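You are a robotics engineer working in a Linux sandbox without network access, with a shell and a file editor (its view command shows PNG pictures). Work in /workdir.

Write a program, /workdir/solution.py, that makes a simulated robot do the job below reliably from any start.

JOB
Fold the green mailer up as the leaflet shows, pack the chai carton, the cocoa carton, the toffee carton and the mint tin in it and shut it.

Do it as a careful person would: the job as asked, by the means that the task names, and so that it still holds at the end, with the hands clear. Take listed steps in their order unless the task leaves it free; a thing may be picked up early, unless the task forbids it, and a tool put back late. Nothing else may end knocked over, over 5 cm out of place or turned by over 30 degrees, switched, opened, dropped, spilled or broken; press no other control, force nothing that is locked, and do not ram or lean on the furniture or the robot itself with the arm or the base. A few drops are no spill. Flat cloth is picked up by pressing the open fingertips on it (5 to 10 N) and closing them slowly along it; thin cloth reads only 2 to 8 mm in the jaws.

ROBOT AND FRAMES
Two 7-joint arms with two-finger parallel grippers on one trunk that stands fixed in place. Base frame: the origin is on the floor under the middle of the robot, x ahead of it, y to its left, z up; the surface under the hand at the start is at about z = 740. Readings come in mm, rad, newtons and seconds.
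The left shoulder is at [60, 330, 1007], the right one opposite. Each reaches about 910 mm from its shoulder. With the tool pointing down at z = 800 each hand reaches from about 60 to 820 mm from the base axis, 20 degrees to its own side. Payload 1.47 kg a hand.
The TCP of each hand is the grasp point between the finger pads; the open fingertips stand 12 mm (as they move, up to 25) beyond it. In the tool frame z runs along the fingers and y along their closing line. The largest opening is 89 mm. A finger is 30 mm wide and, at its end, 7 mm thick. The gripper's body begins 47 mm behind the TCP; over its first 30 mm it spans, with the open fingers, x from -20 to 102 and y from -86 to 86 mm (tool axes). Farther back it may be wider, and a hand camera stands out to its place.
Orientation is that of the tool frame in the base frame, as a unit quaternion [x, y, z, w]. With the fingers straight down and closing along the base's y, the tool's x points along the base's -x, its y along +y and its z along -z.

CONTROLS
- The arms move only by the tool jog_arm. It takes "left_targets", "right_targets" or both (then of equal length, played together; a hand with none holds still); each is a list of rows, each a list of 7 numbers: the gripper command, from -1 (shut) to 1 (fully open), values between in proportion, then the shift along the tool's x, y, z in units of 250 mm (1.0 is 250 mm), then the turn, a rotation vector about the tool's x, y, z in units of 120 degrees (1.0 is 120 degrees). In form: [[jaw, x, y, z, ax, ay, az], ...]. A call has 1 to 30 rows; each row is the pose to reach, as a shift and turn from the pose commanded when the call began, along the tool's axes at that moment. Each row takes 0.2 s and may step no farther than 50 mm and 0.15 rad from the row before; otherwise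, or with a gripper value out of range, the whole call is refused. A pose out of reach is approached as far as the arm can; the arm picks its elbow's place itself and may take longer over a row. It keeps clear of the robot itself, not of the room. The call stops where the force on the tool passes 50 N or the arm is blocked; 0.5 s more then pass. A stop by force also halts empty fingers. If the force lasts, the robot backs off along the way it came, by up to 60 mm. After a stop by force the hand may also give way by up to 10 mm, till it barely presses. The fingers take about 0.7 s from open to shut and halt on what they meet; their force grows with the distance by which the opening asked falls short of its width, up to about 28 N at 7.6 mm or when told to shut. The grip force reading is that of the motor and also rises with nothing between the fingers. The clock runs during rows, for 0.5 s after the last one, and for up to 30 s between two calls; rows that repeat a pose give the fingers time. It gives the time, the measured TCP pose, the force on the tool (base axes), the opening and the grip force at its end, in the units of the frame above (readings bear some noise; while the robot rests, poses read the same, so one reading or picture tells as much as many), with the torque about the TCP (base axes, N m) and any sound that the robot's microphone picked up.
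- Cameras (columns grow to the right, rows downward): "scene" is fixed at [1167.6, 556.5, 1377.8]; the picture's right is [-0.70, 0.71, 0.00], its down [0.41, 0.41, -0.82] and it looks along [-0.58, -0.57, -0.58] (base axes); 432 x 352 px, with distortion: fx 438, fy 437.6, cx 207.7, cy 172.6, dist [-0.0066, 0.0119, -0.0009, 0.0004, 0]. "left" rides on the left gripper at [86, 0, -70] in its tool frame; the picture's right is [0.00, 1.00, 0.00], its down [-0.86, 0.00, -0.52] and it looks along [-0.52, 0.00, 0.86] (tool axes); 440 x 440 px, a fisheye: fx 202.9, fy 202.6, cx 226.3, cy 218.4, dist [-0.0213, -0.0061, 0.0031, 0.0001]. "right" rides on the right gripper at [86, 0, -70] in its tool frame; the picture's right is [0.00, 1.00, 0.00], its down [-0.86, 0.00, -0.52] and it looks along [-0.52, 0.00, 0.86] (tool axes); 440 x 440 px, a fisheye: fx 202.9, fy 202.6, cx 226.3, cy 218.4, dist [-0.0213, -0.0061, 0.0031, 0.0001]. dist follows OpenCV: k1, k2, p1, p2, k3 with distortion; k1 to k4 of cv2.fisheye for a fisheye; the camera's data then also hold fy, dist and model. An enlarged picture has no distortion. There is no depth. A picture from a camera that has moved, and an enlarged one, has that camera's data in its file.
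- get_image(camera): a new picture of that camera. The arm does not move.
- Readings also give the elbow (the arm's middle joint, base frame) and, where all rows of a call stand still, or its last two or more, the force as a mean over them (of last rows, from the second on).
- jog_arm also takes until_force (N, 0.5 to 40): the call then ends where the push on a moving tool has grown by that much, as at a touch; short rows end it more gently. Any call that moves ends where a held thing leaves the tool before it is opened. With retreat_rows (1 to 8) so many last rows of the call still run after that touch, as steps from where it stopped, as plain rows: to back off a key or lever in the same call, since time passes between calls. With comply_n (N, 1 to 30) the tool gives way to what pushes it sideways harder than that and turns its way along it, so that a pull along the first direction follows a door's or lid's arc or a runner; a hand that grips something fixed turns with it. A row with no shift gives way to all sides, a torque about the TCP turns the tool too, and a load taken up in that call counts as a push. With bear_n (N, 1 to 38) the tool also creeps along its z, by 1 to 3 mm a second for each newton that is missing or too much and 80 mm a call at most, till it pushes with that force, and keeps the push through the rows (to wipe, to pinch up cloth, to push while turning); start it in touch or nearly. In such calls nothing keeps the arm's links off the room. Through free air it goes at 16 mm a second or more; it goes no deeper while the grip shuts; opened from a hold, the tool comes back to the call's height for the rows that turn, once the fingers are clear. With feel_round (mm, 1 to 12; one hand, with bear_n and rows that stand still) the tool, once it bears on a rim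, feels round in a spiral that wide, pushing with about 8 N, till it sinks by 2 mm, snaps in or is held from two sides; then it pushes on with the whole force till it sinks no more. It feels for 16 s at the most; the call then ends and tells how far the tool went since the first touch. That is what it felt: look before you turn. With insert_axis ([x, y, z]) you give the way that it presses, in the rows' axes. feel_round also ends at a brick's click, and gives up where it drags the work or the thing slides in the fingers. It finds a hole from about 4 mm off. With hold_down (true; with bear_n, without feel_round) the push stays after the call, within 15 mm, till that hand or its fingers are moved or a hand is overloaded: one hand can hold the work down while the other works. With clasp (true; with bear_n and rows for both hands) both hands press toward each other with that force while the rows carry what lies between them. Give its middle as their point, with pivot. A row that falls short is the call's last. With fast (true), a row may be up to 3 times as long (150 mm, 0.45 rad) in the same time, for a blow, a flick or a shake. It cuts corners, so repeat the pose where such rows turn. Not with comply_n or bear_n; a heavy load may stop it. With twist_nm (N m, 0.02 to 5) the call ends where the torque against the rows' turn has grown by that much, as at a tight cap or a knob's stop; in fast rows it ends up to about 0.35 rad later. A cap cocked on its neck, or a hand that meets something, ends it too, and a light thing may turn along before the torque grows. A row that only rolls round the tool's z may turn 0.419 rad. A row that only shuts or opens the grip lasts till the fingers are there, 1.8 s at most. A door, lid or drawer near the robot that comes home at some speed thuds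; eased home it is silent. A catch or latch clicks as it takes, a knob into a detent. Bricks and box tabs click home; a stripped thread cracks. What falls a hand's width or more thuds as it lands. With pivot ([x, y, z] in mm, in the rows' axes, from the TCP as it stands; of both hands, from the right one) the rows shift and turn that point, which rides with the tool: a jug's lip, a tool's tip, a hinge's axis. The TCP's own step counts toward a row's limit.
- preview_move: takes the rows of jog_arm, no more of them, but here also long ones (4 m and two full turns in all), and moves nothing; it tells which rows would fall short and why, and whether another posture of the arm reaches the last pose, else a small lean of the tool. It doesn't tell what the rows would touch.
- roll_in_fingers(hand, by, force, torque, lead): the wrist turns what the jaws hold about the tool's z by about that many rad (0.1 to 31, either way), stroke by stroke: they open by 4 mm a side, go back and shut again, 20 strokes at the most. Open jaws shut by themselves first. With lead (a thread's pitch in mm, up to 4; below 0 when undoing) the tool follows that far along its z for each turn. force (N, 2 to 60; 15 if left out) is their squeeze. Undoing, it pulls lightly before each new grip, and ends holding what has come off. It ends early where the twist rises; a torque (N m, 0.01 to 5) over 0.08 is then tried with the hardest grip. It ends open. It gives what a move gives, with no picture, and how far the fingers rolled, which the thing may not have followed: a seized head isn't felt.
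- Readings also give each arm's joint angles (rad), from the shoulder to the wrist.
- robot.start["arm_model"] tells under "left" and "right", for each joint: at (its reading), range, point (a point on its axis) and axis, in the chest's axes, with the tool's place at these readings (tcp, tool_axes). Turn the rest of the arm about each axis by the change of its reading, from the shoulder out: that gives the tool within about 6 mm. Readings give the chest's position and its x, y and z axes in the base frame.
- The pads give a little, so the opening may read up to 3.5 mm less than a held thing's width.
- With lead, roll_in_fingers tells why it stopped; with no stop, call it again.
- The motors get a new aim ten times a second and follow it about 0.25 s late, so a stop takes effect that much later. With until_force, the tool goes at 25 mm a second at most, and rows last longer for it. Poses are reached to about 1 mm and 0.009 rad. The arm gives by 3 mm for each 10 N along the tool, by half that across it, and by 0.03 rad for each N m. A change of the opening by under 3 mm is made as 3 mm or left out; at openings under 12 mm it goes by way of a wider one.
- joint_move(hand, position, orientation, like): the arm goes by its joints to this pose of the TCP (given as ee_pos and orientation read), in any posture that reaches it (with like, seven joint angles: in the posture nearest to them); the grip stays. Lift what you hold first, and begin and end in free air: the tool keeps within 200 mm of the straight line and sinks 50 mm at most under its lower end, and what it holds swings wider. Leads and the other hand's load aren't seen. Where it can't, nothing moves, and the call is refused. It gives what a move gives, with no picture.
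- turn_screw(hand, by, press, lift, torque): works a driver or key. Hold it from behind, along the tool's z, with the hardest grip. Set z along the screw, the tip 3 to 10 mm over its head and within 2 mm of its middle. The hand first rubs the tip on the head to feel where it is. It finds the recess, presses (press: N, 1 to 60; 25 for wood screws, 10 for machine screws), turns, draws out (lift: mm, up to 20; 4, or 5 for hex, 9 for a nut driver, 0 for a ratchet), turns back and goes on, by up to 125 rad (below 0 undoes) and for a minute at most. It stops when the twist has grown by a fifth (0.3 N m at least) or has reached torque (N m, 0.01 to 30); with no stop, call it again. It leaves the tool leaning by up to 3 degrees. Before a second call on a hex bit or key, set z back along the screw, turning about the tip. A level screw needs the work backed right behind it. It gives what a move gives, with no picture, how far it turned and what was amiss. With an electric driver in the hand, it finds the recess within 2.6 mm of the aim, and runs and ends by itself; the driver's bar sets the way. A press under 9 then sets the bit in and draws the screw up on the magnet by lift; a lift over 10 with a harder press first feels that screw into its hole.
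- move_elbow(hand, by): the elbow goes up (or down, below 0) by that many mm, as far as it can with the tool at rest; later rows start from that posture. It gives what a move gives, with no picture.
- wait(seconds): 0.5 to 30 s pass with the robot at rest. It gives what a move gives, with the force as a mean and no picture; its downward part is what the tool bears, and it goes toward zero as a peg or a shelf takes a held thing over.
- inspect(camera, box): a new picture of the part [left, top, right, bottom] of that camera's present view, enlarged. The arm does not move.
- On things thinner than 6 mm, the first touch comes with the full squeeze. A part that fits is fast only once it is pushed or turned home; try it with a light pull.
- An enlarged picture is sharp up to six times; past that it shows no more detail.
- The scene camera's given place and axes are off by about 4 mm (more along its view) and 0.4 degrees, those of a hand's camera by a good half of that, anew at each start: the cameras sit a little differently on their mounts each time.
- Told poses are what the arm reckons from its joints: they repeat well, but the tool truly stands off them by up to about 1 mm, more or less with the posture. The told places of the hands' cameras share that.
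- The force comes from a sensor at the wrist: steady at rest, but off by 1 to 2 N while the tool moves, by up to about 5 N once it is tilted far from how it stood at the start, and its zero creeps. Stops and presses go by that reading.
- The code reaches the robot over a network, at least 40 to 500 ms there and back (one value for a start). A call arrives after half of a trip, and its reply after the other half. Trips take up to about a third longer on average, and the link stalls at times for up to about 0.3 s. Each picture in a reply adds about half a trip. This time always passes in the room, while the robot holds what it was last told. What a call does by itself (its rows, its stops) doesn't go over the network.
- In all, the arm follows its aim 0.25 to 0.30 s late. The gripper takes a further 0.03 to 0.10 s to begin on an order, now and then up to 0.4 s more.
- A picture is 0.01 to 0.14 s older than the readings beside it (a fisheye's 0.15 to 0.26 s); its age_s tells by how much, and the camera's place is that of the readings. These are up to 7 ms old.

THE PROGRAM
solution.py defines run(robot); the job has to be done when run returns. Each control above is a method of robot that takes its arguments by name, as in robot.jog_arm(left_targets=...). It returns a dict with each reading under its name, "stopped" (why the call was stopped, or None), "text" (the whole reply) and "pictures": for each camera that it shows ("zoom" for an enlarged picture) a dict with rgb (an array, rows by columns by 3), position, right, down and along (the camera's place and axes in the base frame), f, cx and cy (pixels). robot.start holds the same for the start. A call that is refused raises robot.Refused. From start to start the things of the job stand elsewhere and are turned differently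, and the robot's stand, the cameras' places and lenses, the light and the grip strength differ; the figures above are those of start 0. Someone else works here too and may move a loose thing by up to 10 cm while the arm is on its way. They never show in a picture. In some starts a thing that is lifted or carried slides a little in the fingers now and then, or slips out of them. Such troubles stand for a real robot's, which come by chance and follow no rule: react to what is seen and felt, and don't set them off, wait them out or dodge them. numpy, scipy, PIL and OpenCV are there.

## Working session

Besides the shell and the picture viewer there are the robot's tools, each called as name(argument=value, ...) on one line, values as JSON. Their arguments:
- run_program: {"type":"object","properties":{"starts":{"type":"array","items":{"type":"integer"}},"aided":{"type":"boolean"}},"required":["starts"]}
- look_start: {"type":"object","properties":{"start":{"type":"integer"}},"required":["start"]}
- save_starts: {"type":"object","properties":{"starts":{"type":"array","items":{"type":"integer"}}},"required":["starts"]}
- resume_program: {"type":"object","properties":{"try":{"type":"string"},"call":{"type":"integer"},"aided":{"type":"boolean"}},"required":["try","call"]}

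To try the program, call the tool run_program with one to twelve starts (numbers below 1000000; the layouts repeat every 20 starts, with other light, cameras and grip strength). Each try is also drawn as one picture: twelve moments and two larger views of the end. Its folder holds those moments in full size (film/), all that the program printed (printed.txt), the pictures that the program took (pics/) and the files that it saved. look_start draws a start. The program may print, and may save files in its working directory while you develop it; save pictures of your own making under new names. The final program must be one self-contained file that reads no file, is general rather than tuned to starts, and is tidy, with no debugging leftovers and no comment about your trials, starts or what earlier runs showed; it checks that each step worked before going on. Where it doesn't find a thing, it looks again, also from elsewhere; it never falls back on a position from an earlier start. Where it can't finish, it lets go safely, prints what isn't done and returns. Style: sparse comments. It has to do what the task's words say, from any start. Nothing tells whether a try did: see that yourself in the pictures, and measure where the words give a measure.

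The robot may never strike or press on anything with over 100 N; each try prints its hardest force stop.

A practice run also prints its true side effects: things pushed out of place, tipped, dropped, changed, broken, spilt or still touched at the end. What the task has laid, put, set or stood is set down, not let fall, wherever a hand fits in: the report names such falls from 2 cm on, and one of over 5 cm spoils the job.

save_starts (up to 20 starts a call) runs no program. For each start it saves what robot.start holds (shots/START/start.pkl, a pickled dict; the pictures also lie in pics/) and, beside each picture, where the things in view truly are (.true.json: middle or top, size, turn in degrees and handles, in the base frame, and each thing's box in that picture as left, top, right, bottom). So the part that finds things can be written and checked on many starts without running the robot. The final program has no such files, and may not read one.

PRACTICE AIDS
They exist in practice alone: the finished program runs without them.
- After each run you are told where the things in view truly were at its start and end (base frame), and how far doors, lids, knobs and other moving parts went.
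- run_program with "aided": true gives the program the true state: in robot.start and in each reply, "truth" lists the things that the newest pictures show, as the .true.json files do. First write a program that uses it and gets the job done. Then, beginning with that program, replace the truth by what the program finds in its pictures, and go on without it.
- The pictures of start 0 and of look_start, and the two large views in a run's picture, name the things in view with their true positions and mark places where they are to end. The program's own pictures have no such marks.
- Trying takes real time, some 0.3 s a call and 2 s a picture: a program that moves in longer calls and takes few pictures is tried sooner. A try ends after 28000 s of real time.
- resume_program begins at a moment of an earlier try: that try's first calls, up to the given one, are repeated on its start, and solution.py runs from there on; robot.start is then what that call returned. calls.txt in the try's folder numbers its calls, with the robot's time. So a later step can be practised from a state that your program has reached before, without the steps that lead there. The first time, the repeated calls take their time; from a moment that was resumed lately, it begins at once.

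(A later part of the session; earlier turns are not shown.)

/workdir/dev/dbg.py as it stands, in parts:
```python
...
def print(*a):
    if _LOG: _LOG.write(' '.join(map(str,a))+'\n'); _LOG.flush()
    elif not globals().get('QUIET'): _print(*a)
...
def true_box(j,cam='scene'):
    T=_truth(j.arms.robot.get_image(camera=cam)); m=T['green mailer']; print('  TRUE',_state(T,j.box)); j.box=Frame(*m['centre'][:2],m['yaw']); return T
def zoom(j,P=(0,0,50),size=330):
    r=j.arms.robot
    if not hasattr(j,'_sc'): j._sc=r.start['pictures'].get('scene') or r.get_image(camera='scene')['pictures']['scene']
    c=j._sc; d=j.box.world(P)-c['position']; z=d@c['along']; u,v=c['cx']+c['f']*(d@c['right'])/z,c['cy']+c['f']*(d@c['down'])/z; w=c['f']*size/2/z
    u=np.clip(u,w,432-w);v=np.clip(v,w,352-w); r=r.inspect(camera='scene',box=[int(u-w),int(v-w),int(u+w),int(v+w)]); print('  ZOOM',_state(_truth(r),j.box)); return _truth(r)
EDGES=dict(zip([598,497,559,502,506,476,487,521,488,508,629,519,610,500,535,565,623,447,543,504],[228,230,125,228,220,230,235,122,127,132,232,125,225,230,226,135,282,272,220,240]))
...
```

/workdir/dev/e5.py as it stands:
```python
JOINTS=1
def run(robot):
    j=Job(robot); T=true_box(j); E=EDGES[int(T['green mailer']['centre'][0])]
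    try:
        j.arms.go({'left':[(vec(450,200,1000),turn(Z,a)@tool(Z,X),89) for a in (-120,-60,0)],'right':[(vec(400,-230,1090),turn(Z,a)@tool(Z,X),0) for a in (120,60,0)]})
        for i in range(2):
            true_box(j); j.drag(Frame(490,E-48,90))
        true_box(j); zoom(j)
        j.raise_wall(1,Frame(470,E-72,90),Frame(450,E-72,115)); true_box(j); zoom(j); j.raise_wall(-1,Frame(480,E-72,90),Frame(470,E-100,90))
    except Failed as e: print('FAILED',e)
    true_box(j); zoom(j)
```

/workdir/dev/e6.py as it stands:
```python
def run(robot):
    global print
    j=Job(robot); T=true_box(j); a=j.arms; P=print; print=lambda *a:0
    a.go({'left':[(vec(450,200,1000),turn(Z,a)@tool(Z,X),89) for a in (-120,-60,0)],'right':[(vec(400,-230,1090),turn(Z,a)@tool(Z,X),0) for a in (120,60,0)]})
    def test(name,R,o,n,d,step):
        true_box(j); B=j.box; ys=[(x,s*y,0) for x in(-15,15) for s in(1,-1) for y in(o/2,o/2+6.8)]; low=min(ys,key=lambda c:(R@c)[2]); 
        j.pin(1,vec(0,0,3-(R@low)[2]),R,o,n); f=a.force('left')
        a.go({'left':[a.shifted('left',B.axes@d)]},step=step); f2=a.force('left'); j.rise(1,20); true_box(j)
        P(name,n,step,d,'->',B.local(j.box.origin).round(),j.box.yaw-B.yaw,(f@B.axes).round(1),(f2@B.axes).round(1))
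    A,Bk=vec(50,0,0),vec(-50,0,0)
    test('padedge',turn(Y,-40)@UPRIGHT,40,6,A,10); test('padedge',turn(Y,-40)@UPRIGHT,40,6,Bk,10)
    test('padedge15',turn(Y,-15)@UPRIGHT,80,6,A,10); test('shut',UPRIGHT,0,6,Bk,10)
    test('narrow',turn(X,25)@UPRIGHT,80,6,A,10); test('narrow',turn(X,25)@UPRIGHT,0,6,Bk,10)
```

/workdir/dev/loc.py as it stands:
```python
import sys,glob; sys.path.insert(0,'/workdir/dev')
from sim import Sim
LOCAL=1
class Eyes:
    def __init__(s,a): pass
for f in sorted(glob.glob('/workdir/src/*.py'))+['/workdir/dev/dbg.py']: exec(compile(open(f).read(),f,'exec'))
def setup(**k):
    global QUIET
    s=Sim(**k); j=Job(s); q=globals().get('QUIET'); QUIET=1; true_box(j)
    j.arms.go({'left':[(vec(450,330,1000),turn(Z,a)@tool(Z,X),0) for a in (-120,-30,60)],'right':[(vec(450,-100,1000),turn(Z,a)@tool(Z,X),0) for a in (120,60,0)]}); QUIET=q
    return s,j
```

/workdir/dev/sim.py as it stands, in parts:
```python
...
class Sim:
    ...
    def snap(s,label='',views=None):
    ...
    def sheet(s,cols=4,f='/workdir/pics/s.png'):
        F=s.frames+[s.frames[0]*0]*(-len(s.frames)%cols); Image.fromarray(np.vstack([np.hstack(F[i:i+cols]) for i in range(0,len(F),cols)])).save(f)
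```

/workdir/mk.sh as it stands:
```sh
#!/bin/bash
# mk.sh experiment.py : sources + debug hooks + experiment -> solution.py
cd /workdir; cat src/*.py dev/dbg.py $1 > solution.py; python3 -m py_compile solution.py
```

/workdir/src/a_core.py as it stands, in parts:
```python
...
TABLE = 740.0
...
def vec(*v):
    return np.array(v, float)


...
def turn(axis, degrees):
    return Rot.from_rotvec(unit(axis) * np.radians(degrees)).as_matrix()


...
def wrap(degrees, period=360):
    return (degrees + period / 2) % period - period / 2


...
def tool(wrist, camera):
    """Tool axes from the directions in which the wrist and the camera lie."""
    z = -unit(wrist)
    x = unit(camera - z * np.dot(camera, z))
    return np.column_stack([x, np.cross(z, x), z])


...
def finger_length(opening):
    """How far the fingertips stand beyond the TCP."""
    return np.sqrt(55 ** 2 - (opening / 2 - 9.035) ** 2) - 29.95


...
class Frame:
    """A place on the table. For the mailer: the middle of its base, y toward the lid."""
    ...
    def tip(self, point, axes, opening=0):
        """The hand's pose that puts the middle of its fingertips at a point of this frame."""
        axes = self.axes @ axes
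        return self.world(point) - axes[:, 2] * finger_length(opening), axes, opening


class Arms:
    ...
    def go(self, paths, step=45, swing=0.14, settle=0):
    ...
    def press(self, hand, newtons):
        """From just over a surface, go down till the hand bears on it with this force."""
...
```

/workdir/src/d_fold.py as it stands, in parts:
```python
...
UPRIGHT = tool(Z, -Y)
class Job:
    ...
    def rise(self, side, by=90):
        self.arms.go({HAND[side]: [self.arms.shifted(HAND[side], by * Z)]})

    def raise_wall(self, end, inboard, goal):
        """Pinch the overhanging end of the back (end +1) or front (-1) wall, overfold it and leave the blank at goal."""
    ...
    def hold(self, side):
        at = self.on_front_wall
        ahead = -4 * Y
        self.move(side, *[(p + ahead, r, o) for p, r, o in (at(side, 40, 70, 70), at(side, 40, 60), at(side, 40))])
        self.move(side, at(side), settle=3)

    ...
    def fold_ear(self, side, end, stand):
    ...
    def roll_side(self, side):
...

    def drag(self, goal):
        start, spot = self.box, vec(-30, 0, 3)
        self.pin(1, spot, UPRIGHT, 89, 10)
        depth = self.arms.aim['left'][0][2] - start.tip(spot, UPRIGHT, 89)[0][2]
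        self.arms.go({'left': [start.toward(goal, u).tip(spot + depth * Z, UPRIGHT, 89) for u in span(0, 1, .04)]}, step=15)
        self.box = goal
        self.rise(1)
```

run_program(starts=[2], aided=true)

```text
start 2: the program crashed; ended at 8 s after 4 calls; force stops 0; side effects: none; picture: runs/015_start2/film.png
truly, at the start (base frame, mm): green mailer middle [559.0, -13.0, 741.0], turned 175.0 degrees; chai carton middle [789.0, 96.0, 751.0], turned 172.0 degrees; green mailer inside top [558.0, -17.0, 743.0], turned 175.0 degrees; cocoa carton middle [823.0, -92.0, 750.0], turned 50.0 degrees; toffee carton middle [806.0, -215.0, 750.0], turned -107.0 degrees; mint tin middle [719.0, -179.0, 749.0], turned 124.0 degrees; green mailer right front ear middle [459.0, 75.0, 741.0], turned to -0.0 degrees (shut 90.0, open 0.0); green mailer right outer wall middle [442.0, -3.0, 741.0], turned to -0.0 degrees (shut 90.0, open 0.0); green mailer right wall top middle [409.0, 0.0, 741.0], turned to -0.0 degrees (shut 90.0, open 0.0); green mailer front wall middle [566.0, 67.0, 741.0], turned to 0.0 degrees (shut 90.0, open 0.0); green mailer right inner wall middle [378.0, 3.0, 741.0], turned to -0.0 degrees (shut 90.0, open 0.0); green mailer right back ear middle [445.0, -83.0, 741.0], turned to 0.0 degrees (shut 90.0, open 0.0); green mailer right lid wing middle [447.0, -164.0, 741.0], turned to 0.0 degrees (shut 90.0, open 0.0); green mailer back wall middle [552.0, -94.0, 741.0], turned to -0.0 degrees (shut 90.0, open 0.0); green mailer left front ear middle [673.0, 56.0, 741.0], turned to -0.0 degrees (shut 90.0, open 0.0); green mailer lid middle [545.0, -172.0, 741.0], turned to -0.0 degrees (shut 90.0, open 0.0)
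truly, at the end (base frame, mm): green mailer middle [559.0, -13.0, 741.0], turned 175.0 degrees; chai carton middle [789.0, 96.0, 751.0], turned 172.0 degrees; green mailer inside top [558.0, -17.0, 743.0], turned 175.0 degrees; cocoa carton middle [823.0, -92.0, 750.0], turned 50.0 degrees; toffee carton middle [806.0, -215.0, 750.0], turned -107.0 degrees; mint tin middle [719.0, -179.0, 749.0], turned 124.0 degrees; green mailer front wall middle [566.0, 67.0, 741.0], turned to 0.0 degrees (shut 90.0, open 0.0); green mailer right front ear middle [459.0, 75.0, 741.0], turned to -0.0 degrees (shut 90.0, open 0.0); green mailer right outer wall middle [442.0, -3.0, 741.0], turned to -0.0 degrees (shut 90.0, open 0.0); green mailer back wall middle [552.0, -94.0, 741.0], turned to -0.0 degrees (shut 90.0, open 0.0); green mailer left front ear middle [673.0, 56.0, 741.0], turned to -0.0 degrees (shut 90.0, open 0.0); green mailer left outer wall middle [676.0, -24.0, 741.0], turned to -0.0 degrees (shut 90.0, open 0.0); green mailer right wall top middle [409.0, 0.0, 741.0], turned to -0.0 degrees (shut 90.0, open 0.0); green mailer right back ear middle [445.0, -83.0, 741.0], turned to 0.0 degrees (shut 90.0, open 0.0); green mailer right inner wall middle [378.0, 3.0, 741.0], turned to -0.0 degrees (shut 90.0, open 0.0); green mailer left wall top middle [708.0, -26.0, 741.0], turned to -0.0 degrees (shut 90.0, open 0.0)
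truly, parts that move: green mailer right front ear turns from 90 (shut) to 0 (open) degrees: -0 at the start, -0 to -0 on the way, -0 at the end; green mailer right outer wall turns from 90 (shut) to 0 (open) degrees: -0 at the start, -0 to -0 on the way, -0 at the end; green mailer right wall top turns from 90 (shut) to 0 (open) degrees: -0 at the start, -0 to -0 on the way, -0 at the end; green mailer front wall turns from 90 (shut) to 0 (open) degrees: 0 at the start, 0 to 0 on the way, 0 at the end; green mailer right inner wall turns from 90 (shut) to 0 (open) degrees: -0 at the start, -0 to -0 on the way, -0 at the end; green mailer right back ear turns from 90 (shut) to 0 (open) degrees: 0 at the start, 0 to 0 on the way, 0 at the end; green mailer right lid wing turns from 90 (shut) to 0 (open) degrees: 0 at the start, 0 to 0 on the way, 0 at the end; green mailer back wall turns from 90 (shut) to 0 (open) degrees: -0 at the start, -0 to -0 on the way, -0 at the end
Traceback (most recent call last):
  File "solution.py", line 329, in run
    test('padedge',turn(Y,-40)@UPRIGHT,40,6,A,10); test('padedge',turn(Y,-40)@UPRIGHT,40,6,Bk,10)
    ~~~~^^^^^^^^^^^^^^^^^^^^^^^^^^^^^^^^^^^^^^^^^
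  File "solution.py", line 325, in test
    j.pin(1,vec(0,0,3-(R@low)[2]),R,o,n); f=a.force('left')
    ~~~~~^^^^^^^^^^^^^^^^^^^^^^^^^^^^^^^
  File "solution.py", line 185, in pin
    self.move(side, (point + 90 * Z, axes, opening), (point + 3 * Z, axes, opening))
    ~~~~~~~~~^^^^^^^^^^^^^^^^^^^^^^^^^^^^^^^^^^^^^^^^^^^^^^^^^^^^^^^^^^^^^^^^^^^^^^^
  File "solution.py", line 182, in move
    self.arms.go({HAND[side]: [self.box.tip(*t) for t in tips]}, **how)
    ~~~~~~~~~~~~^^^^^^^^^^^^^^^^^^^^^^^^^^^^^^^^^^^^^^^^^^^^^^^^^^^^^^^
  File "solution.py", line 150, in go
    raise Failed(stop or 'a pose was out of reach')
<run_path>.Failed: a pose was out of reach
```

```bash
cd /workdir && cat $(ls -d runs/* | tail -1)/log.txt
```

```text
  TRUE M 559,-13,741 175 t0 
```

```bash
cd /workdir && sed -i 's/turn(Y,-40)/turn(Y,40)/g; s/turn(Y,-15)/turn(Y,15)/' dev/e6.py && ./mk.sh dev/e6.py
```

```text
(no output)
```

run_program(starts=[2], aided=true)

```text
start 2: the program crashed; ended at 16 s after 11 calls; force stops 0; side effects: mailer is still touched; picture: runs/016_start2/film.png
truly, at the start (base frame, mm): green mailer middle [559.0, -13.0, 741.0], turned 175.0 degrees; chai carton middle [789.0, 96.0, 751.0], turned 172.0 degrees; green mailer inside top [558.0, -17.0, 743.0], turned 175.0 degrees; cocoa carton middle [823.0, -92.0, 750.0], turned 50.0 degrees; toffee carton middle [806.0, -215.0, 750.0], turned -107.0 degrees; mint tin middle [719.0, -179.0, 749.0], turned 124.0 degrees; green mailer right front ear middle [459.0, 75.0, 741.0], turned to -0.0 degrees (shut 90.0, open 0.0); green mailer right outer wall middle [442.0, -3.0, 741.0], turned to -0.0 degrees (shut 90.0, open 0.0); green mailer right wall top middle [409.0,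 0.0, 741.0], turned to -0.0 degrees (shut 90.0, open 0.0); green mailer front wall middle [566.0, 67.0, 741.0], turned to 0.0 degrees (shut 90.0, open 0.0); green mailer right inner wall middle [378.0, 3.0, 741.0], turned to -0.0 degrees (shut 90.0, open 0.0); green mailer right back ear middle [445.0, -83.0, 741.0], turned to 0.0 degrees (shut 90.0, open 0.0); green mailer right lid wing middle [447.0, -164.0, 741.0], turned to 0.0 degrees (shut 90.0, open 0.0); green mailer back wall middle [552.0, -94.0, 741.0], turned to -0.0 degrees (shut 90.0, open 0.0); green mailer left front ear middle [673.0, 56.0, 741.0], turned to -0.0 degrees (shut 90.0, open 0.0); green mailer lid middle [545.0, -172.0, 741.0], turned to -0.0 degrees (shut 90.0, open 0.0)
truly, at the end (base frame, mm): green mailer middle [561.0, -14.0, 741.0], turned 175.0 degrees; chai carton middle [789.0, 96.0, 751.0], turned 172.0 degrees; green mailer inside top [561.0, -18.0, 743.0], turned 175.0 degrees; cocoa carton middle [823.0, -92.0, 750.0], turned 50.0 degrees; toffee carton middle [806.0, -215.0, 750.0], turned -107.0 degrees; mint tin middle [719.0, -179.0, 749.0], turned 124.0 degrees; green mailer front wall middle [568.0, 66.0, 742.0], turned to 0.0 degrees (shut 90.0, open 0.0); green mailer back wall middle [554.0, -95.0, 742.0], turned to 0.0 degrees (shut 90.0, open 0.0); green mailer right outer wall middle [444.0, -4.0, 742.0], turned to 0.0 degrees (shut 90.0, open 0.0); green mailer right back ear middle [447.0, -83.0, 742.0], turned to 0.0 degrees (shut 90.0, open 0.0); green mailer right front ear middle [461.0, 74.0, 742.0], turned to 0.0 degrees (shut 90.0, open 0.0); green mailer right wall top middle [412.0, -1.0, 742.0], turned to -0.0 degrees (shut 90.0, open 0.0); green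 mailer left outer wall middle [678.0, -25.0, 742.0], turned to 0.0 degrees (shut 90.0, open 0.0); green mailer left back ear middle [661.0, -102.0, 742.0], turned to 0.0 degrees (shut 90.0, open 0.0); green mailer left front ear middle [675.0, 55.0, 742.0], turned to 0.0 degrees (shut 90.0, open 0.0); green mailer lid middle [547.0, -173.0, 742.0], turned to 0.0 degrees (shut 90.0, open 0.0)
truly, parts that move: green mailer right front ear turns from 90 (shut) to 0 (open) degrees: -0 at the start, -0 to -0 on the way, 0 at the end; green mailer right outer wall turns from 90 (shut) to 0 (open) degrees: -0 at the start, -0 to -0 on the way, 0 at the end; green mailer right wall top turns from 90 (shut) to 0 (open) degrees: -0 at the start, -0 to -0 on the way, -0 at the end; green mailer front wall turns from 90 (shut) to 0 (open) degrees: 0 at the start, 0 to 0 on the way, 0 at the end; green mailer right inner wall turns from 90 (shut) to 0 (open) degrees: -0 at the start, -0 to -0 on the way, -0 at the end; green mailer right back ear turns from 90 (shut) to 0 (open) degrees: 0 at the start, 0 to 0 on the way, 0 at the end; green mailer right lid wing turns from 90 (shut) to 0 (open) degrees: 0 at the start, 0 to 0 on the way, 0 at the end; green mailer back wall turns from 90 (shut) to 0 (open) degrees: -0 at the start, -0 to -0 on the way, 0 at the end
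Traceback (most recent call last):
  File "solution.py", line 329, in run
    test('padedge',turn(Y,40)@UPRIGHT,40,6,A,10); test('padedge',turn(Y,40)@UPRIGHT,40,6,Bk,10)
    ~~~~^^^^^^^^^^^^^^^^^^^^^^^^^^^^^^^^^^^^^^^^
  File "solution.py", line 325, in test
    j.pin(1,vec(0,0,3-(R@low)[2]),R,o,n); f=a.force('left')
    ~~~~~^^^^^^^^^^^^^^^^^^^^^^^^^^^^^^^
  File "solution.py", line 186, in pin
    self.arms.press(HAND[side], newtons)
    ~~~~~~~~~~~~~~~^^^^^^^^^^^^^^^^^^^^^
  File "solution.py", line 167, in press
    raise Failed('nothing was felt under the fingers')
<run_path>.Failed: nothing was felt under the fingers
```

```bash
cd /workdir && cat $(ls -d runs/* | tail -1)/log.txt
```

```text
  TRUE M 559,-13,741 175 t0 
```

```bash
cd /workdir && d=$(ls -d runs/* | tail -1); ls $d $d/film; cut -c1-300 $d/calls.txt
```

```text
runs/016_start2:
calls.txt
film
film.png
log.txt
pics
printed.txt
solution.py

runs/016_start2/film:
00_0s.png
01_0s.png
02_0s.png
03_6s.png
04_6s.png
05_6s.png
06_6s.png
07_11s.png
08_11s.png
09_16s.png
10_16s.png
11_16s.png
1 0.1 s get_image
2 5.5 s jog_arm
3 5.6 s get_image
4 10.7 s jog_arm
5 11.6 s jog_arm
6 12.4 s jog_arm
7 13.2 s jog_arm
8 14.0 s jog_arm
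9 14.8 s jog_arm
10 15.6 s jog_arm
11 16.4 s jog_arm
```

View /workdir/runs/016_start2/film.png

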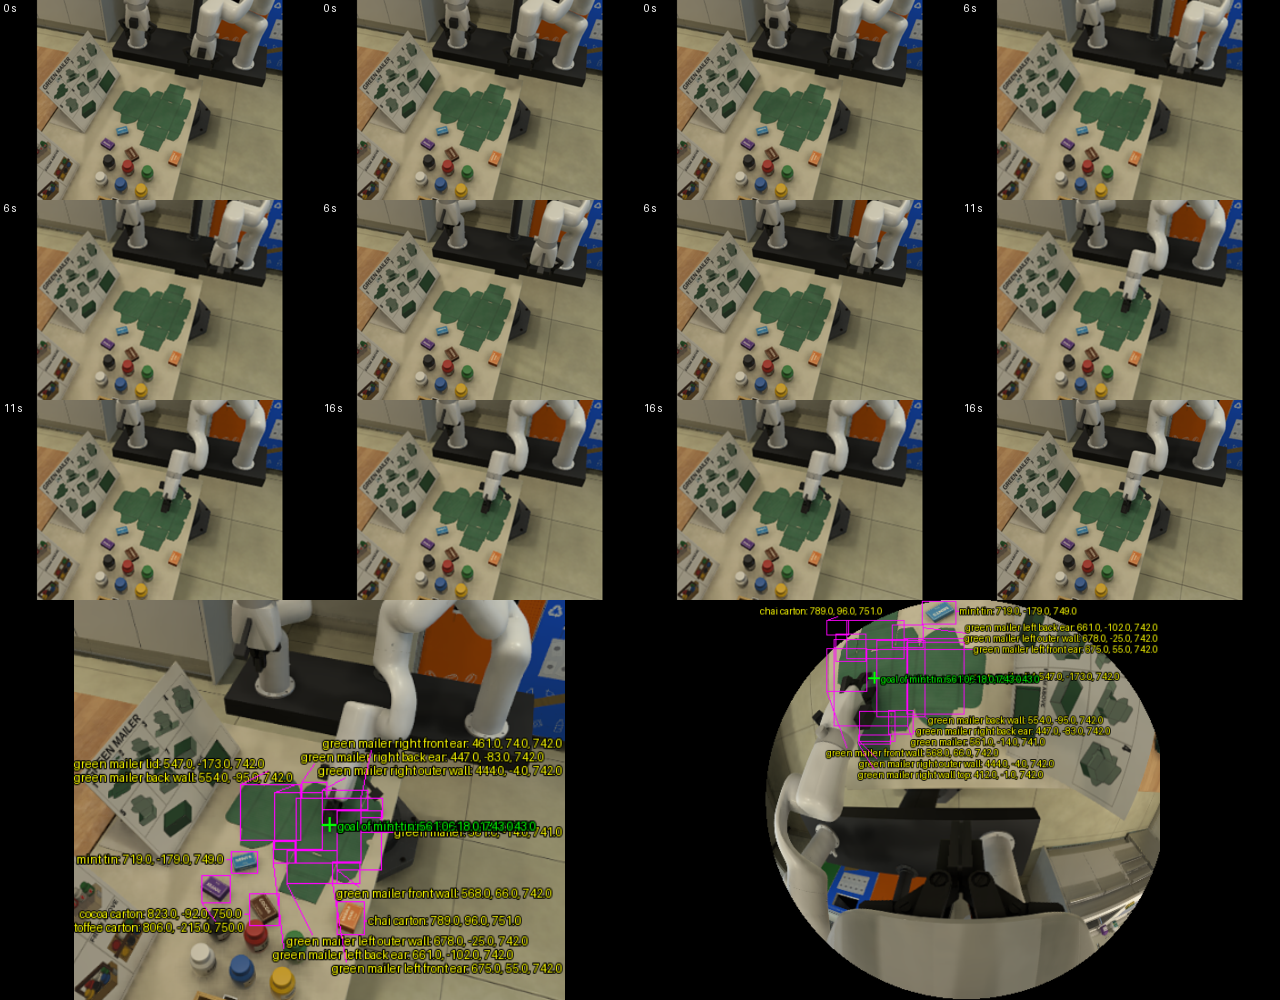

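```bash
cd /workdir && python3 - <<'E'
s=open('src/d_fold.py').read()
a=s.index("    def drag(self")
s=s[:a]+'''    def drag(self, goal):
        """Slide the flat blank under the fingertips; it follows them about half of the way."""
        for _ in range(10):
            self.look()
            shift, spin = goal.origin - self.box.origin, wrap(goal.yaw - self.box.yaw)
            if abs(shift[0]) < 15 and abs(shift[1]) < 4 and abs(spin) < 4:
                return
            spin = 0 if shift[0] < -60 else np.clip(spin, -100, 100)
            shift *= min(1, 110 / np.linalg.norm(shift))
            stroke = [Frame(*(self.box.origin + (2 * u - .5) * shift)[:2], 90 + (2 * u - 1) * spin) for u in np.linspace(0, 1, 4)]
            self.arms.go({'left': [stroke[0].tip(h * Z, UPRIGHT, 89) for h in (60, 6)]})
            self.arms.press('left', 8)
            height = self.arms.aim['left'][0][2] - finger_length(89) - TABLE
            self.arms.go({'left': [f.tip(height * Z, UPRIGHT, 89) for f in stroke[1:]]}, step=20)
            self.rise(1, 60)
'''
open('src/d_fold.py','w').write(s)
open('dev/dbg.py','a').write("if not hasattr(Job,'look'): Job.look=true_box\n")
open('dev/e5.py','w').write('''JOINTS=1
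def run(robot):
    j=Job(robot); T=true_box(j); E=EDGES[int(T['green mailer']['centre'][0])]
    try:
        j.arms.go({'left':[(vec(450,200,1000),turn(Z,a)@tool(Z,X),89) for a in (-120,-60,0)],'right':[(vec(400,-230,1090),turn(Z,a)@tool(Z,X),0) for a in (120,60,0)]})
        j.drag(Frame(490,E-82,60)); zoom(j)
        j.raise_wall(1,Frame(500,E-72,90),Frame(500,E-72,115)); true_box(j); zoom(j); j.raise_wall(-1,Frame(520,E-72,90),Frame(470,E-100,90))
    except Failed as e: print('FAILED',e)
    true_box(j); zoom(j)
''')
E
./mk.sh dev/e5.py
```

```text
(no output)
```

run_program(starts=[4,7], aided=true)

```text
start 4: the program ran to its end; ended at 28 s after 14 calls; force stops 0; side effects: none; picture: runs/017_start4/film.png
truly, at the start (base frame, mm): green mailer middle [506.0, 83.0, 741.0], turned 177.0 degrees; chai carton middle [814.0, 161.0, 751.0], turned 113.0 degrees; green mailer inside top [505.0, 79.0, 743.0], turned 177.0 degrees; cocoa carton middle [710.0, -47.0, 750.0], turned 23.0 degrees; toffee carton middle [791.0, -142.0, 750.0], turned 22.0 degrees; mint tin middle [798.0, 66.0, 749.0], turned 85.0 degrees; leaflet middle [541.0, -317.0, 873.0], turned -179.0 degrees; green mailer tuck flap middle [494.0, -152.0, 741.0], turned to -0.0 degrees (shut 90.0, open 0.0); green mailer right lid wing middle [400.0, -72.0, 741.0], turned to 0.0 degrees (shut 90.0, open 0.0); green mailer lid middle [498.0, -77.0, 741.0], turned to -0.0 degrees (shut 90.0, open 0.0); green mailer right back ear middle [394.0, 9.0, 741.0], turned to 0.0 degrees (shut 90.0, open 0.0); green mailer back wall middle [502.0, 2.0, 741.0], turned to -0.0 degrees (shut 90.0, open 0.0); green mailer right front ear middle [402.0, 167.0, 741.0], turned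 to -0.0 degrees (shut 90.0, open 0.0); green mailer left lid wing middle [596.0, -82.0, 741.0], turned to 0.0 degrees (shut 90.0, open 0.0); green mailer front wall middle [509.0, 163.0, 741.0], turned to 0.0 degrees (shut 90.0, open 0.0); green mailer right outer wall middle [388.0, 88.0, 741.0], turned to -0.0 degrees (shut 90.0, open 0.0)
truly, at the end (base frame, mm): green mailer middle [485.0, 126.0, 742.0], turned 159.0 degrees; chai carton middle [814.0, 161.0, 751.0], turned 113.0 degrees; green mailer inside top [483.0, 122.0, 743.0], turned 159.0 degrees; cocoa carton middle [710.0, -47.0, 750.0], turned 23.0 degrees; toffee carton middle [791.0, -142.0, 750.0], turned 22.0 degrees; mint tin middle [798.0, 66.0, 749.0], turned 85.0 degrees; green mailer back wall middle [456.0, 50.0, 742.0], turned to -0.0 degrees (shut 90.0, open 0.0); green mailer front wall middle [514.0, 200.0, 742.0], turned to 0.0 degrees (shut 90.0, open 0.0); green mailer right outer wall middle [376.0, 168.0, 742.0], turned to 0.0 degrees (shut 90.0, open 0.0); green mailer left outer wall middle [594.0, 83.0, 742.0], turned to 0.1 degrees (shut 90.0, open 0.0); green mailer right back ear middle [356.0, 91.0, 742.0], turned to 0.0 degrees (shut 90.0, open 0.0); green mailer left back ear middle [556.0, 13.0, 742.0], turned to 0.1 degrees (shut 90.0, open 0.0); green mailer right front ear middle [414.0, 238.0, 742.0], turned to 0.2 degrees (shut 90.0, open 0.0); green mailer left front ear middle [614.0, 160.0, 742.0], turned to 0.1 degrees (shut 90.0, open 0.0); green mailer right wall top middle [345.0, 180.0, 742.0], turned to -0.0 degrees (shut 90.0, open 0.0); green mailer left wall top middle [624.0, 71.0, 742.0], turned to -0.0 degrees (shut 90.0, open 0.0)
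truly, parts that move: green mailer tuck flap turns from 90 (shut) to 0 (open) degrees: -0 at the start, -0 to -0 on the way, -0 at the end; green mailer right lid wing turns from 90 (shut) to 0 (open) degrees: 0 at the start, 0 to 0 on the way, 0 at the end; green mailer lid turns from 90 (shut) to 0 (open) degrees: -0 at the start, -0 to -0 on the way, -0 at the end; green mailer right back ear turns from 90 (shut) to 0 (open) degrees: 0 at the start, 0 to 0 on the way, 0 at the end; green mailer back wall turns from 90 (shut) to 0 (open) degrees: -0 at the start, -0 to -0 on the way, -0 at the end; green mailer right front ear turns from 90 (shut) to 0 (open) degrees: -0 at the start, -0 to 0.2 on the way, 0.2 at the end; green mailer left lid wing turns from 90 (shut) to 0 (open) degrees: 0 at the start, 0 to 0 on the way, 0 at the end; green mailer front wall turns from 90 (shut) to 0 (open) degrees: 0 at the start, 0 to 0 on the way, 0 at the end

start 7: the program ran to its end; ended at 155 s after 78 calls; force stops 0; side effects: none; picture: runs/017_start7/film.png
truly, at the start (base frame, mm): green mailer middle [521.0, -86.0, 741.0], turned 30.0 degrees; chai carton middle [881.0, -280.0, 751.0], turned -121.0 degrees; green mailer inside top [519.0, -82.0, 743.0], turned 30.0 degrees; cocoa carton middle [799.0, -17.0, 750.0], turned 133.0 degrees; toffee carton middle [817.0, -117.0, 750.0], turned 93.0 degrees; mint tin middle [719.0, -222.0, 749.0], turned -20.0 degrees; green mailer lid middle [442.0, 52.0, 741.0], turned to -0.0 degrees (shut 90.0, open 0.0); green mailer tuck flap middle [405.0, 118.0, 741.0], turned to -0.0 degrees (shut 90.0, open 0.0); green mailer right lid wing middle [527.0, 102.0, 741.0], turned to 0.0 degrees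 (shut 90.0, open 0.0); green mailer back wall middle [481.0, -16.0, 741.0], turned to -0.0 degrees (shut 90.0, open 0.0); leaflet middle [499.0, -416.0, 873.0], turned 179.0 degrees; green mailer left lid wing middle [357.0, 4.0, 741.0], turned to 0.0 degrees (shut 90.0, open 0.0); green mailer right back ear middle [575.0, 36.0, 741.0], turned to 0.0 degrees (shut 90.0, open 0.0); green mailer left back ear middle [389.0, -71.0, 741.0], turned to 0.0 degrees (shut 90.0, open 0.0); green mailer left inner wall middle [364.0, -176.0, 741.0], turned to -0.0 degrees (shut 90.0, open 0.0); green mailer left front ear middle [468.0, -208.0, 741.0], turned to -0.0 degrees (shut 90.0, open 0.0)
truly, at the end (base frame, mm): green mailer middle [470.0, 20.0, 742.0], turned 90.0 degrees; chai carton middle [881.0, -280.0, 751.0], turned -121.0 degrees; green mailer inside top [466.0, 20.0, 743.0], turned 90.0 degrees; cocoa carton middle [799.0, -17.0, 750.0], turned 133.0 degrees; toffee carton middle [817.0, -117.0, 750.0], turned 93.0 degrees; mint tin middle [719.0, -222.0, 749.0], turned -20.0 degrees; green mailer right front ear middle [526.0, 128.0, 769.0], turned to -0.3 degrees (shut 90.0, open 0.0); green mailer right lid wing middle [391.0, 118.0, 846.0], turned to 0.0 degrees (shut 90.0, open 0.0); green mailer right inner wall middle [470.0, 202.0, 739.0], turned to -0.8 degrees (shut 90.0, open 0.0); green mailer right wall top middle [470.0, 170.0, 741.0], turned to -1.1 degrees (shut 90.0, open 0.0); green mailer right outer wall middle [470.0, 138.0, 741.0], turned to -1.1 degrees (shut 90.0, open 0.0); green mailer right back ear middle [412.0, 128.0, 769.0], turned to -0.1 degrees (shut 90.0, open 0.0); green mailer front wall middle [526.0, 20.0, 770.0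], turned to 80.7 degrees (shut 90.0, open 0.0); green mailer tuck flap middle [371.0, 20.0, 919.0], turned to 0.0 degrees (shut 90.0, open 0.0); green mailer lid middle [391.0, 20.0, 846.0], turned to 0.3 degrees (shut 90.0, open 0.0); green mailer back wall middle [411.0, 20.0, 770.0], turned to 74.9 degrees (shut 90.0, open 0.0)
truly, parts that move: green mailer lid turns from 90 (shut) to 0 (open) degrees: -0 at the start, -0 to 0.7 on the way, 0.3 at the end; green mailer tuck flap turns from 90 (shut) to 0 (open) degrees: -0 at the start, -0 to -0 on the way, 0 at the end; green mailer right lid wing turns from 90 (shut) to 0 (open) degrees: 0 at the start, 0 to 0 on the way, 0 at the end; green mailer back wall turns from 90 (shut) to 0 (open) degrees: -0 at the start, -0 to 137.6 on the way, 74.9 at the end; green mailer left lid wing turns from 90 (shut) to 0 (open) degrees: 0 at the start, 0 to 0 on the way, 0 at the end; green mailer right back ear turns from 90 (shut) to 0 (open) degrees: 0 at the start, -2.2 to 0.3 on the way, -0.1 at the end; green mailer left back ear turns from 90 (shut) to 0 (open) degrees: 0 at the start, 0 to 0 on the way, 0 at the end; green mailer left inner wall turns from 90 (shut) to 0 (open) degrees: -0 at the start, -0 to -0 on the way, -0 at the end
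```

```bash
cd /workdir; for d in $(ls -d runs/* | tail -2); do echo $d; cut -c1-220 $d/log.txt; done
```

```text
runs/017_start4
  TRUE M 506,83,741 177 t0 
t6 |L 62,-114,248 o89 F1,-0,-0 |R 90,318,325 o0 q0.6,-0.2,-0.2,2.2,-0.1,1.2,0.4 0.4,-0.4,-0.1,2.1,-0.0,1.5,0.3 | M 0,0,1 177 t0    
  TRUE M 0,0,1 177 t0 
t10 |L -9,27,7 o89 q0.8,0.5,-0.2,2.0,0.2,0.6,2.2 |    
t11 |L -10,27,4 o89 F0,0,-1 q |    
t12 |L -10,27,3 o89 F0,0,3 q |    
t13 |L F1,-1,5 q |    
t14 q |    
t20 |L 28,-81,2 o90 F-1,1,6 q-0.1,0.4,0.4,2.3,-0.3,0.5,-1.1 | M 23,-42,1 159 t0    
t21 |L 29,-81,59 o89 q-0.1,0.2,0.5,2.3,-0.2,0.7,-1.2 |    
  TRUE M 23,-42,2 159 t0 
t27 |L 2,5,60 o89 q-0.8,1.6,1.7,2.1,-1.5,1.7,-3.1 |   ['left hand out of reach, approached as far as the arm can: row 20 (row 20: joint 7 at its end (1 is at the shoulder); short by 1.0 mm and 0.052 rad)'] 
FAILED a pose was out of reach
  TRUE M 0,0,2 159 t0 
  ZOOM M 0,0,2 159 t0 
runs/017_start7
  TRUE M 521,-86,741 30 t0 
t6 |L 82,283,248 o89 |R -177,-64,326 o0 q0.1,-0.2,0.2,2.2,0.0,1.2,0.3 0.6,-0.4,-0.3,2.1,-0.1,1.5,0.4 | M 0,0,1 30 t0    
  TRUE M 0,0,1 30 t0 
t11 |L -15,-53,6 o89 F1,0,-0 q0.6,1.0,0.3,1.2,-0.3,1.0,0.4 |    
t12 |L -16,-53,4 o89 q |    
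t13 |L -15,-53,3 o89 F0,0,2 q |    
t14 |L F-0,-0,4 q |    
t16 q |    
t19 |L 46,156,2 o90 F-1,-3,6 T-18,8,-5 q0.4,0.4,0.1,2.2,-0.1,0.5,1.1 | M 35,118,1 53 t0    
t21 |L 46,159,59 o89 q0.4,0.3,0.1,2.1,-0.1,0.7,1.1 | M 35,119,1 53 t0    
  TRUE M 35,119,1 53 t0 
t24 |L -2,-2,6 o89 q0.4,0.5,0.2,2.0,-0.2,0.6,0.6 |    
t25 |L -2,-2,4 o89 q |    
t26 |L -2,-2,3 o89 F0,1,2 q | M -1,-1,1 53 t0    
t28 |L F0,1,6 q |    
t29 q |    
t31 |L 3,5,3 o89 F-1,-1,5 q | M 1,1,1 54 t0    
t32 |L 4,8,59 o89 F0,0,-1 q0.4,0.4,0.2,2.0,-0.1,0.7,0.8 | M 2,1,2 54 t0    
  TRUE M 2,1,2 54 t0 
t35 |L -1,-2,5 o89 q0.4,0.5,0.2,2.0,-0.1,0.6,0.6 |    
t36 |L -1,-1,4 o89 q |    
t37 |L -1,-1,3 o89 F-0,1,2 q |    
t38 |L F-0,3,6 q |    
t40 |L 1,3,3 o89 F1,-1,4 q | M -1,1,1 55 t0    
t42 |L 1,5,60 o89 q0.5,0.4,0.1,2.0,-0.1,0.7,0.8 |    
  TRUE M -1,1,2 55 t0 
t44 |L -1,-1,5 o89 q0.4,0.5,0.2,2.0,-0.1,0.6,0.6 |    
t45 |L -1,-1,4 o89 q |    
t47 |L -1,-1,3 o89 F0,1,2 q |    
t48 |L F0,2,6 q |    
t50 |L 3,2,3 o89 F0,-1,4 q | M 1,2,1 56 t0    
t51 |L 2,4,60 o89 q0.5,0.4,0.1,2.0,-0.1,0.7,0.7 |    
  TRUE M 1,2,2 56 t0 
t54 |L -0,0,7 o89 q0.4,0.5,0.1,2.0,-0.1,0.6,0.6 |    
t55 |L -0,-0,4 o89 q |    
t56 |L -1,-0,3 o89 F-0,0,2 q |    
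t57 |L F-0,3,6 q |    
t59 |L 2,-1,3 o89 F1,-1,4 q | M -1,1,1 56 t0    
t61 |L 1,1,60 o89 q0.5,0.4,0.1,2.0,-0.1,0.7,0.7 |    
  TRUE M -1,1,2 56 t0 
t63 |L -1,0,6 o89 q0.5,0.5,0.1,2.0,-0.1,0.6,0.6 |    
t64 |L -1,0,4 o89 q |    
t65 |L -1,0,3 o89 F-0,1,2 q |    
t67 |L F-0,2,6 q |    
t68 |L 2,-2,3 o89 F0,-0,4 q | M 0,0,1 57 t0    
t70 |L 2,1,59 o89 F0,0,-1 q0.5,0.4,0.1,2.0,-0.1,0.7,0.7 |    
  TRUE M 0,0,2 57 t0 
  ZOOM M 0,0,2 57 t0 
t76 |L 81,89,2 o24 F0,0,-1 q-0.5,0.9,0.2,2.1,1.2,1.4,-1.6 |    
t79 |L 72,82,1 o3 q | M 1,-1,2 57 t0    
t85 |L 59,63,28 o3 F-0,1,0 q-0.1,0.7,0.0,2.0,1.0,1.4,1.3 | M 16,-3,3 90 t2 bw=128 row=-4   
t86 |L 60,63,26 o3 F-1,0,1 q | M 16,-2,2 90 t1 bw=131   
t87 |L 60,61,26 o3 F0,-1,0 q | M 16,-3,3 90 t1    
t88 |L 60,61,25 o3 F0,1,0 q | bw=135   
t90 |L 61,60,25 o3 F-0,2,4 T-19,-10,-1 q |    
t91 |L 61,60,26 o3 F-0,3,6 T-39,-11,7 q | M 16,-3,3 90 t2 fw=2   
t92 |L 62,59,27 o4 F-0,5,10 T-56,-26,10 q | M 17,-4,4 90 t3 bw=137   
t103 |L 62,59,26 o4 F0,4,9 T-49,-20,12 q | M 17,-4,4 90 t2 rbe=-2   
t107 |L 6,89,33 o3 F-0,1,-0 q0.0,0.1,0.3,2.7,2.3,0.8,0.1 | M 15,-2,2 115 t1 bw=82 rbe=-0 row=-1   
t109 |L 73,56,33 o24 F1,-0,-0 q | M 0,1,2 115 t0    
t111 |L 169,65,154 o24 F0,0,-1 q-0.1,-0.7,0.1,3.0,1.5,0.9,0.8 |    
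  TRUE M 0,1,2 115 t0 bw=80
  ZOOM M 0,0,2 115 t0 bw=80
t118 |L 80,-89,2 o24 q-0.3,1.2,0.1,1.4,1.1,1.8,2.3 |    
t121 |L 73,-82,2 o3 F0,-0,-1 q | M -1,0,2 115 t0 bw=78 fw=-0   
t127 |L 43,-79,29 o3 F-0,0,1 T15,17,-1 q-0.1,0.4,0.3,2.3,1.9,0.7,-0.5 | M -10,-19,3 90 t2 bw=76 fw=128   
t128 |L 44,-78,27 o3 F0,-0,1 T15,16,-1 q | fw=130   
t129 |L 44,-77,26 o3 F-0,-1,1 q | M -10,-19,3 90 t1 fw=132   
t130 |L 45,-76,26 o3 q | M -9,-18,3 90 t2    
t132 |L 45,-76,25 o3 F-0,0,2 q | M -10,-19,3 90 t2 fw=136   
t133 |L 45,-75,26 o3 F1,-0,5 T38,-2,-2 q | M -10,-19,4 90 t3    
t134 |L 45,-75,27 o4 F0,-0,9 T59,-6,-3 q |    
t145 |L 45,-75,26 o4 F1,-1,8 T52,-10,-5 q | lfe=-5 rfe=-2   
t149 |L 29,-43,34 o3 F-0,-0,-1 q-0.0,0.5,0.2,2.1,1.1,0.9,1.0 | M -15,39,3 90 t1 fw=81 lfe=-1 rfe=-0   
t152 |L 73,-56,34 o24 F0,-0,-1 q | M -2,-0,2 90 t0    
t154 |L 159,-66,169 o24 q-0.1,0.2,0.1,2.0,0.9,1.2,1.1 |    
  TRUE M -2,-0,2 90 t0 bw=75 fw=81
  ZOOM M 0,0,2 90 t0 bw=75 fw=81
```

```bash
cd /workdir && cat > /tmp/t.py <<'E'
exec(open('/workdir/dev/loc.py').read())
ALLCON=1
s,j=setup(c=(470,20),edge=122,mu=(.35,.35),angles={'back wall':78,'front wall':81})
s.view=[(-115,25,420,(0,0,70))]
try:
    for side in (1,):
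        j.hold(-side); s.snap()
        s.every=22
        for end in (1,-1): j.fold_ear(side,end,77 if end>0 else 90)
        s.every=9
        j.roll_side(side)
except Failed as e: print(e)
s.sheet(5)
E
python3 /tmp/t.py | cut -c1-250
```

```text
t11 |R -42,-56,33 o40 |    
t13 |R -42,-52,33 o3 | M -1,0,2 90 t0 fw=90   Rpadn|fw:31 Rpadp|fw:32
t19 |L 68,9,18 o0 F2,-1,1 |R F-4,1,0 T8,-5,75 | M -3,0,2 90 t0 bw=74 rbe=122   Lpadp|rbe:2 Lpadp|rlw:2 Lribp|rbe:1
t20 |L 55,26,14 o0 F2,-2,1 | bw=69 rbe=153   
t26 |    
t30 |L 139,35,108 o0 |R F0,-0,1 | bw=76 rbe=87   
t35 |L 55,-22,13 o0 F1,2,-1 | M -3,-1,2 90 t0 bw=74 rfe=156   Lpadp|rfe:2 Lribp|rfe:2
t41 |    
t44 |L 139,-31,101 o0 |R F2,-1,-0 T-2,4,-39 | bw=76 rbe=79 rfe=89   Lpadn|rbe:1 Lribp|rfe:1
t45 |R -42,-52,88 o3 F-1,0,-0 T-1,5,22 | M -4,-4,36 90 t23 fw=67 low=-2   
t47 |L 200,0,12 o0 F3,-1,0 |R -43,-52,88 o3 F-3,3,-0 T23,22,61 | M -13,-5,32 90 t24 bw=74 row=7   Lpadp|riw:8 Lribp|riw:1
t49 |R -42,-52,34 o3 F-2,-1,3 T1,-30,-16 | M -6,-0,3 90 t1 fw=90 riw=9 row=3 rwt=8   Lribp|riw:1
t55 |L 83,0,100 o0 |R -42,-52,33 o3 F2,-1,-0 T-2,5,-38 | low=0 rfe=87 riw=20 row=23 rwt=20   Lpadn|riw:1 Lribn|riw:2 Lribp|riw:1
t58 |L 81,-0,25 o18 | rbe=81   
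t59 |L 85,-0,24 o6 | rfe=82   
t61 |L 85,-0,24 o30 |    
t61 |L 85,-0,100 o30 |    
```

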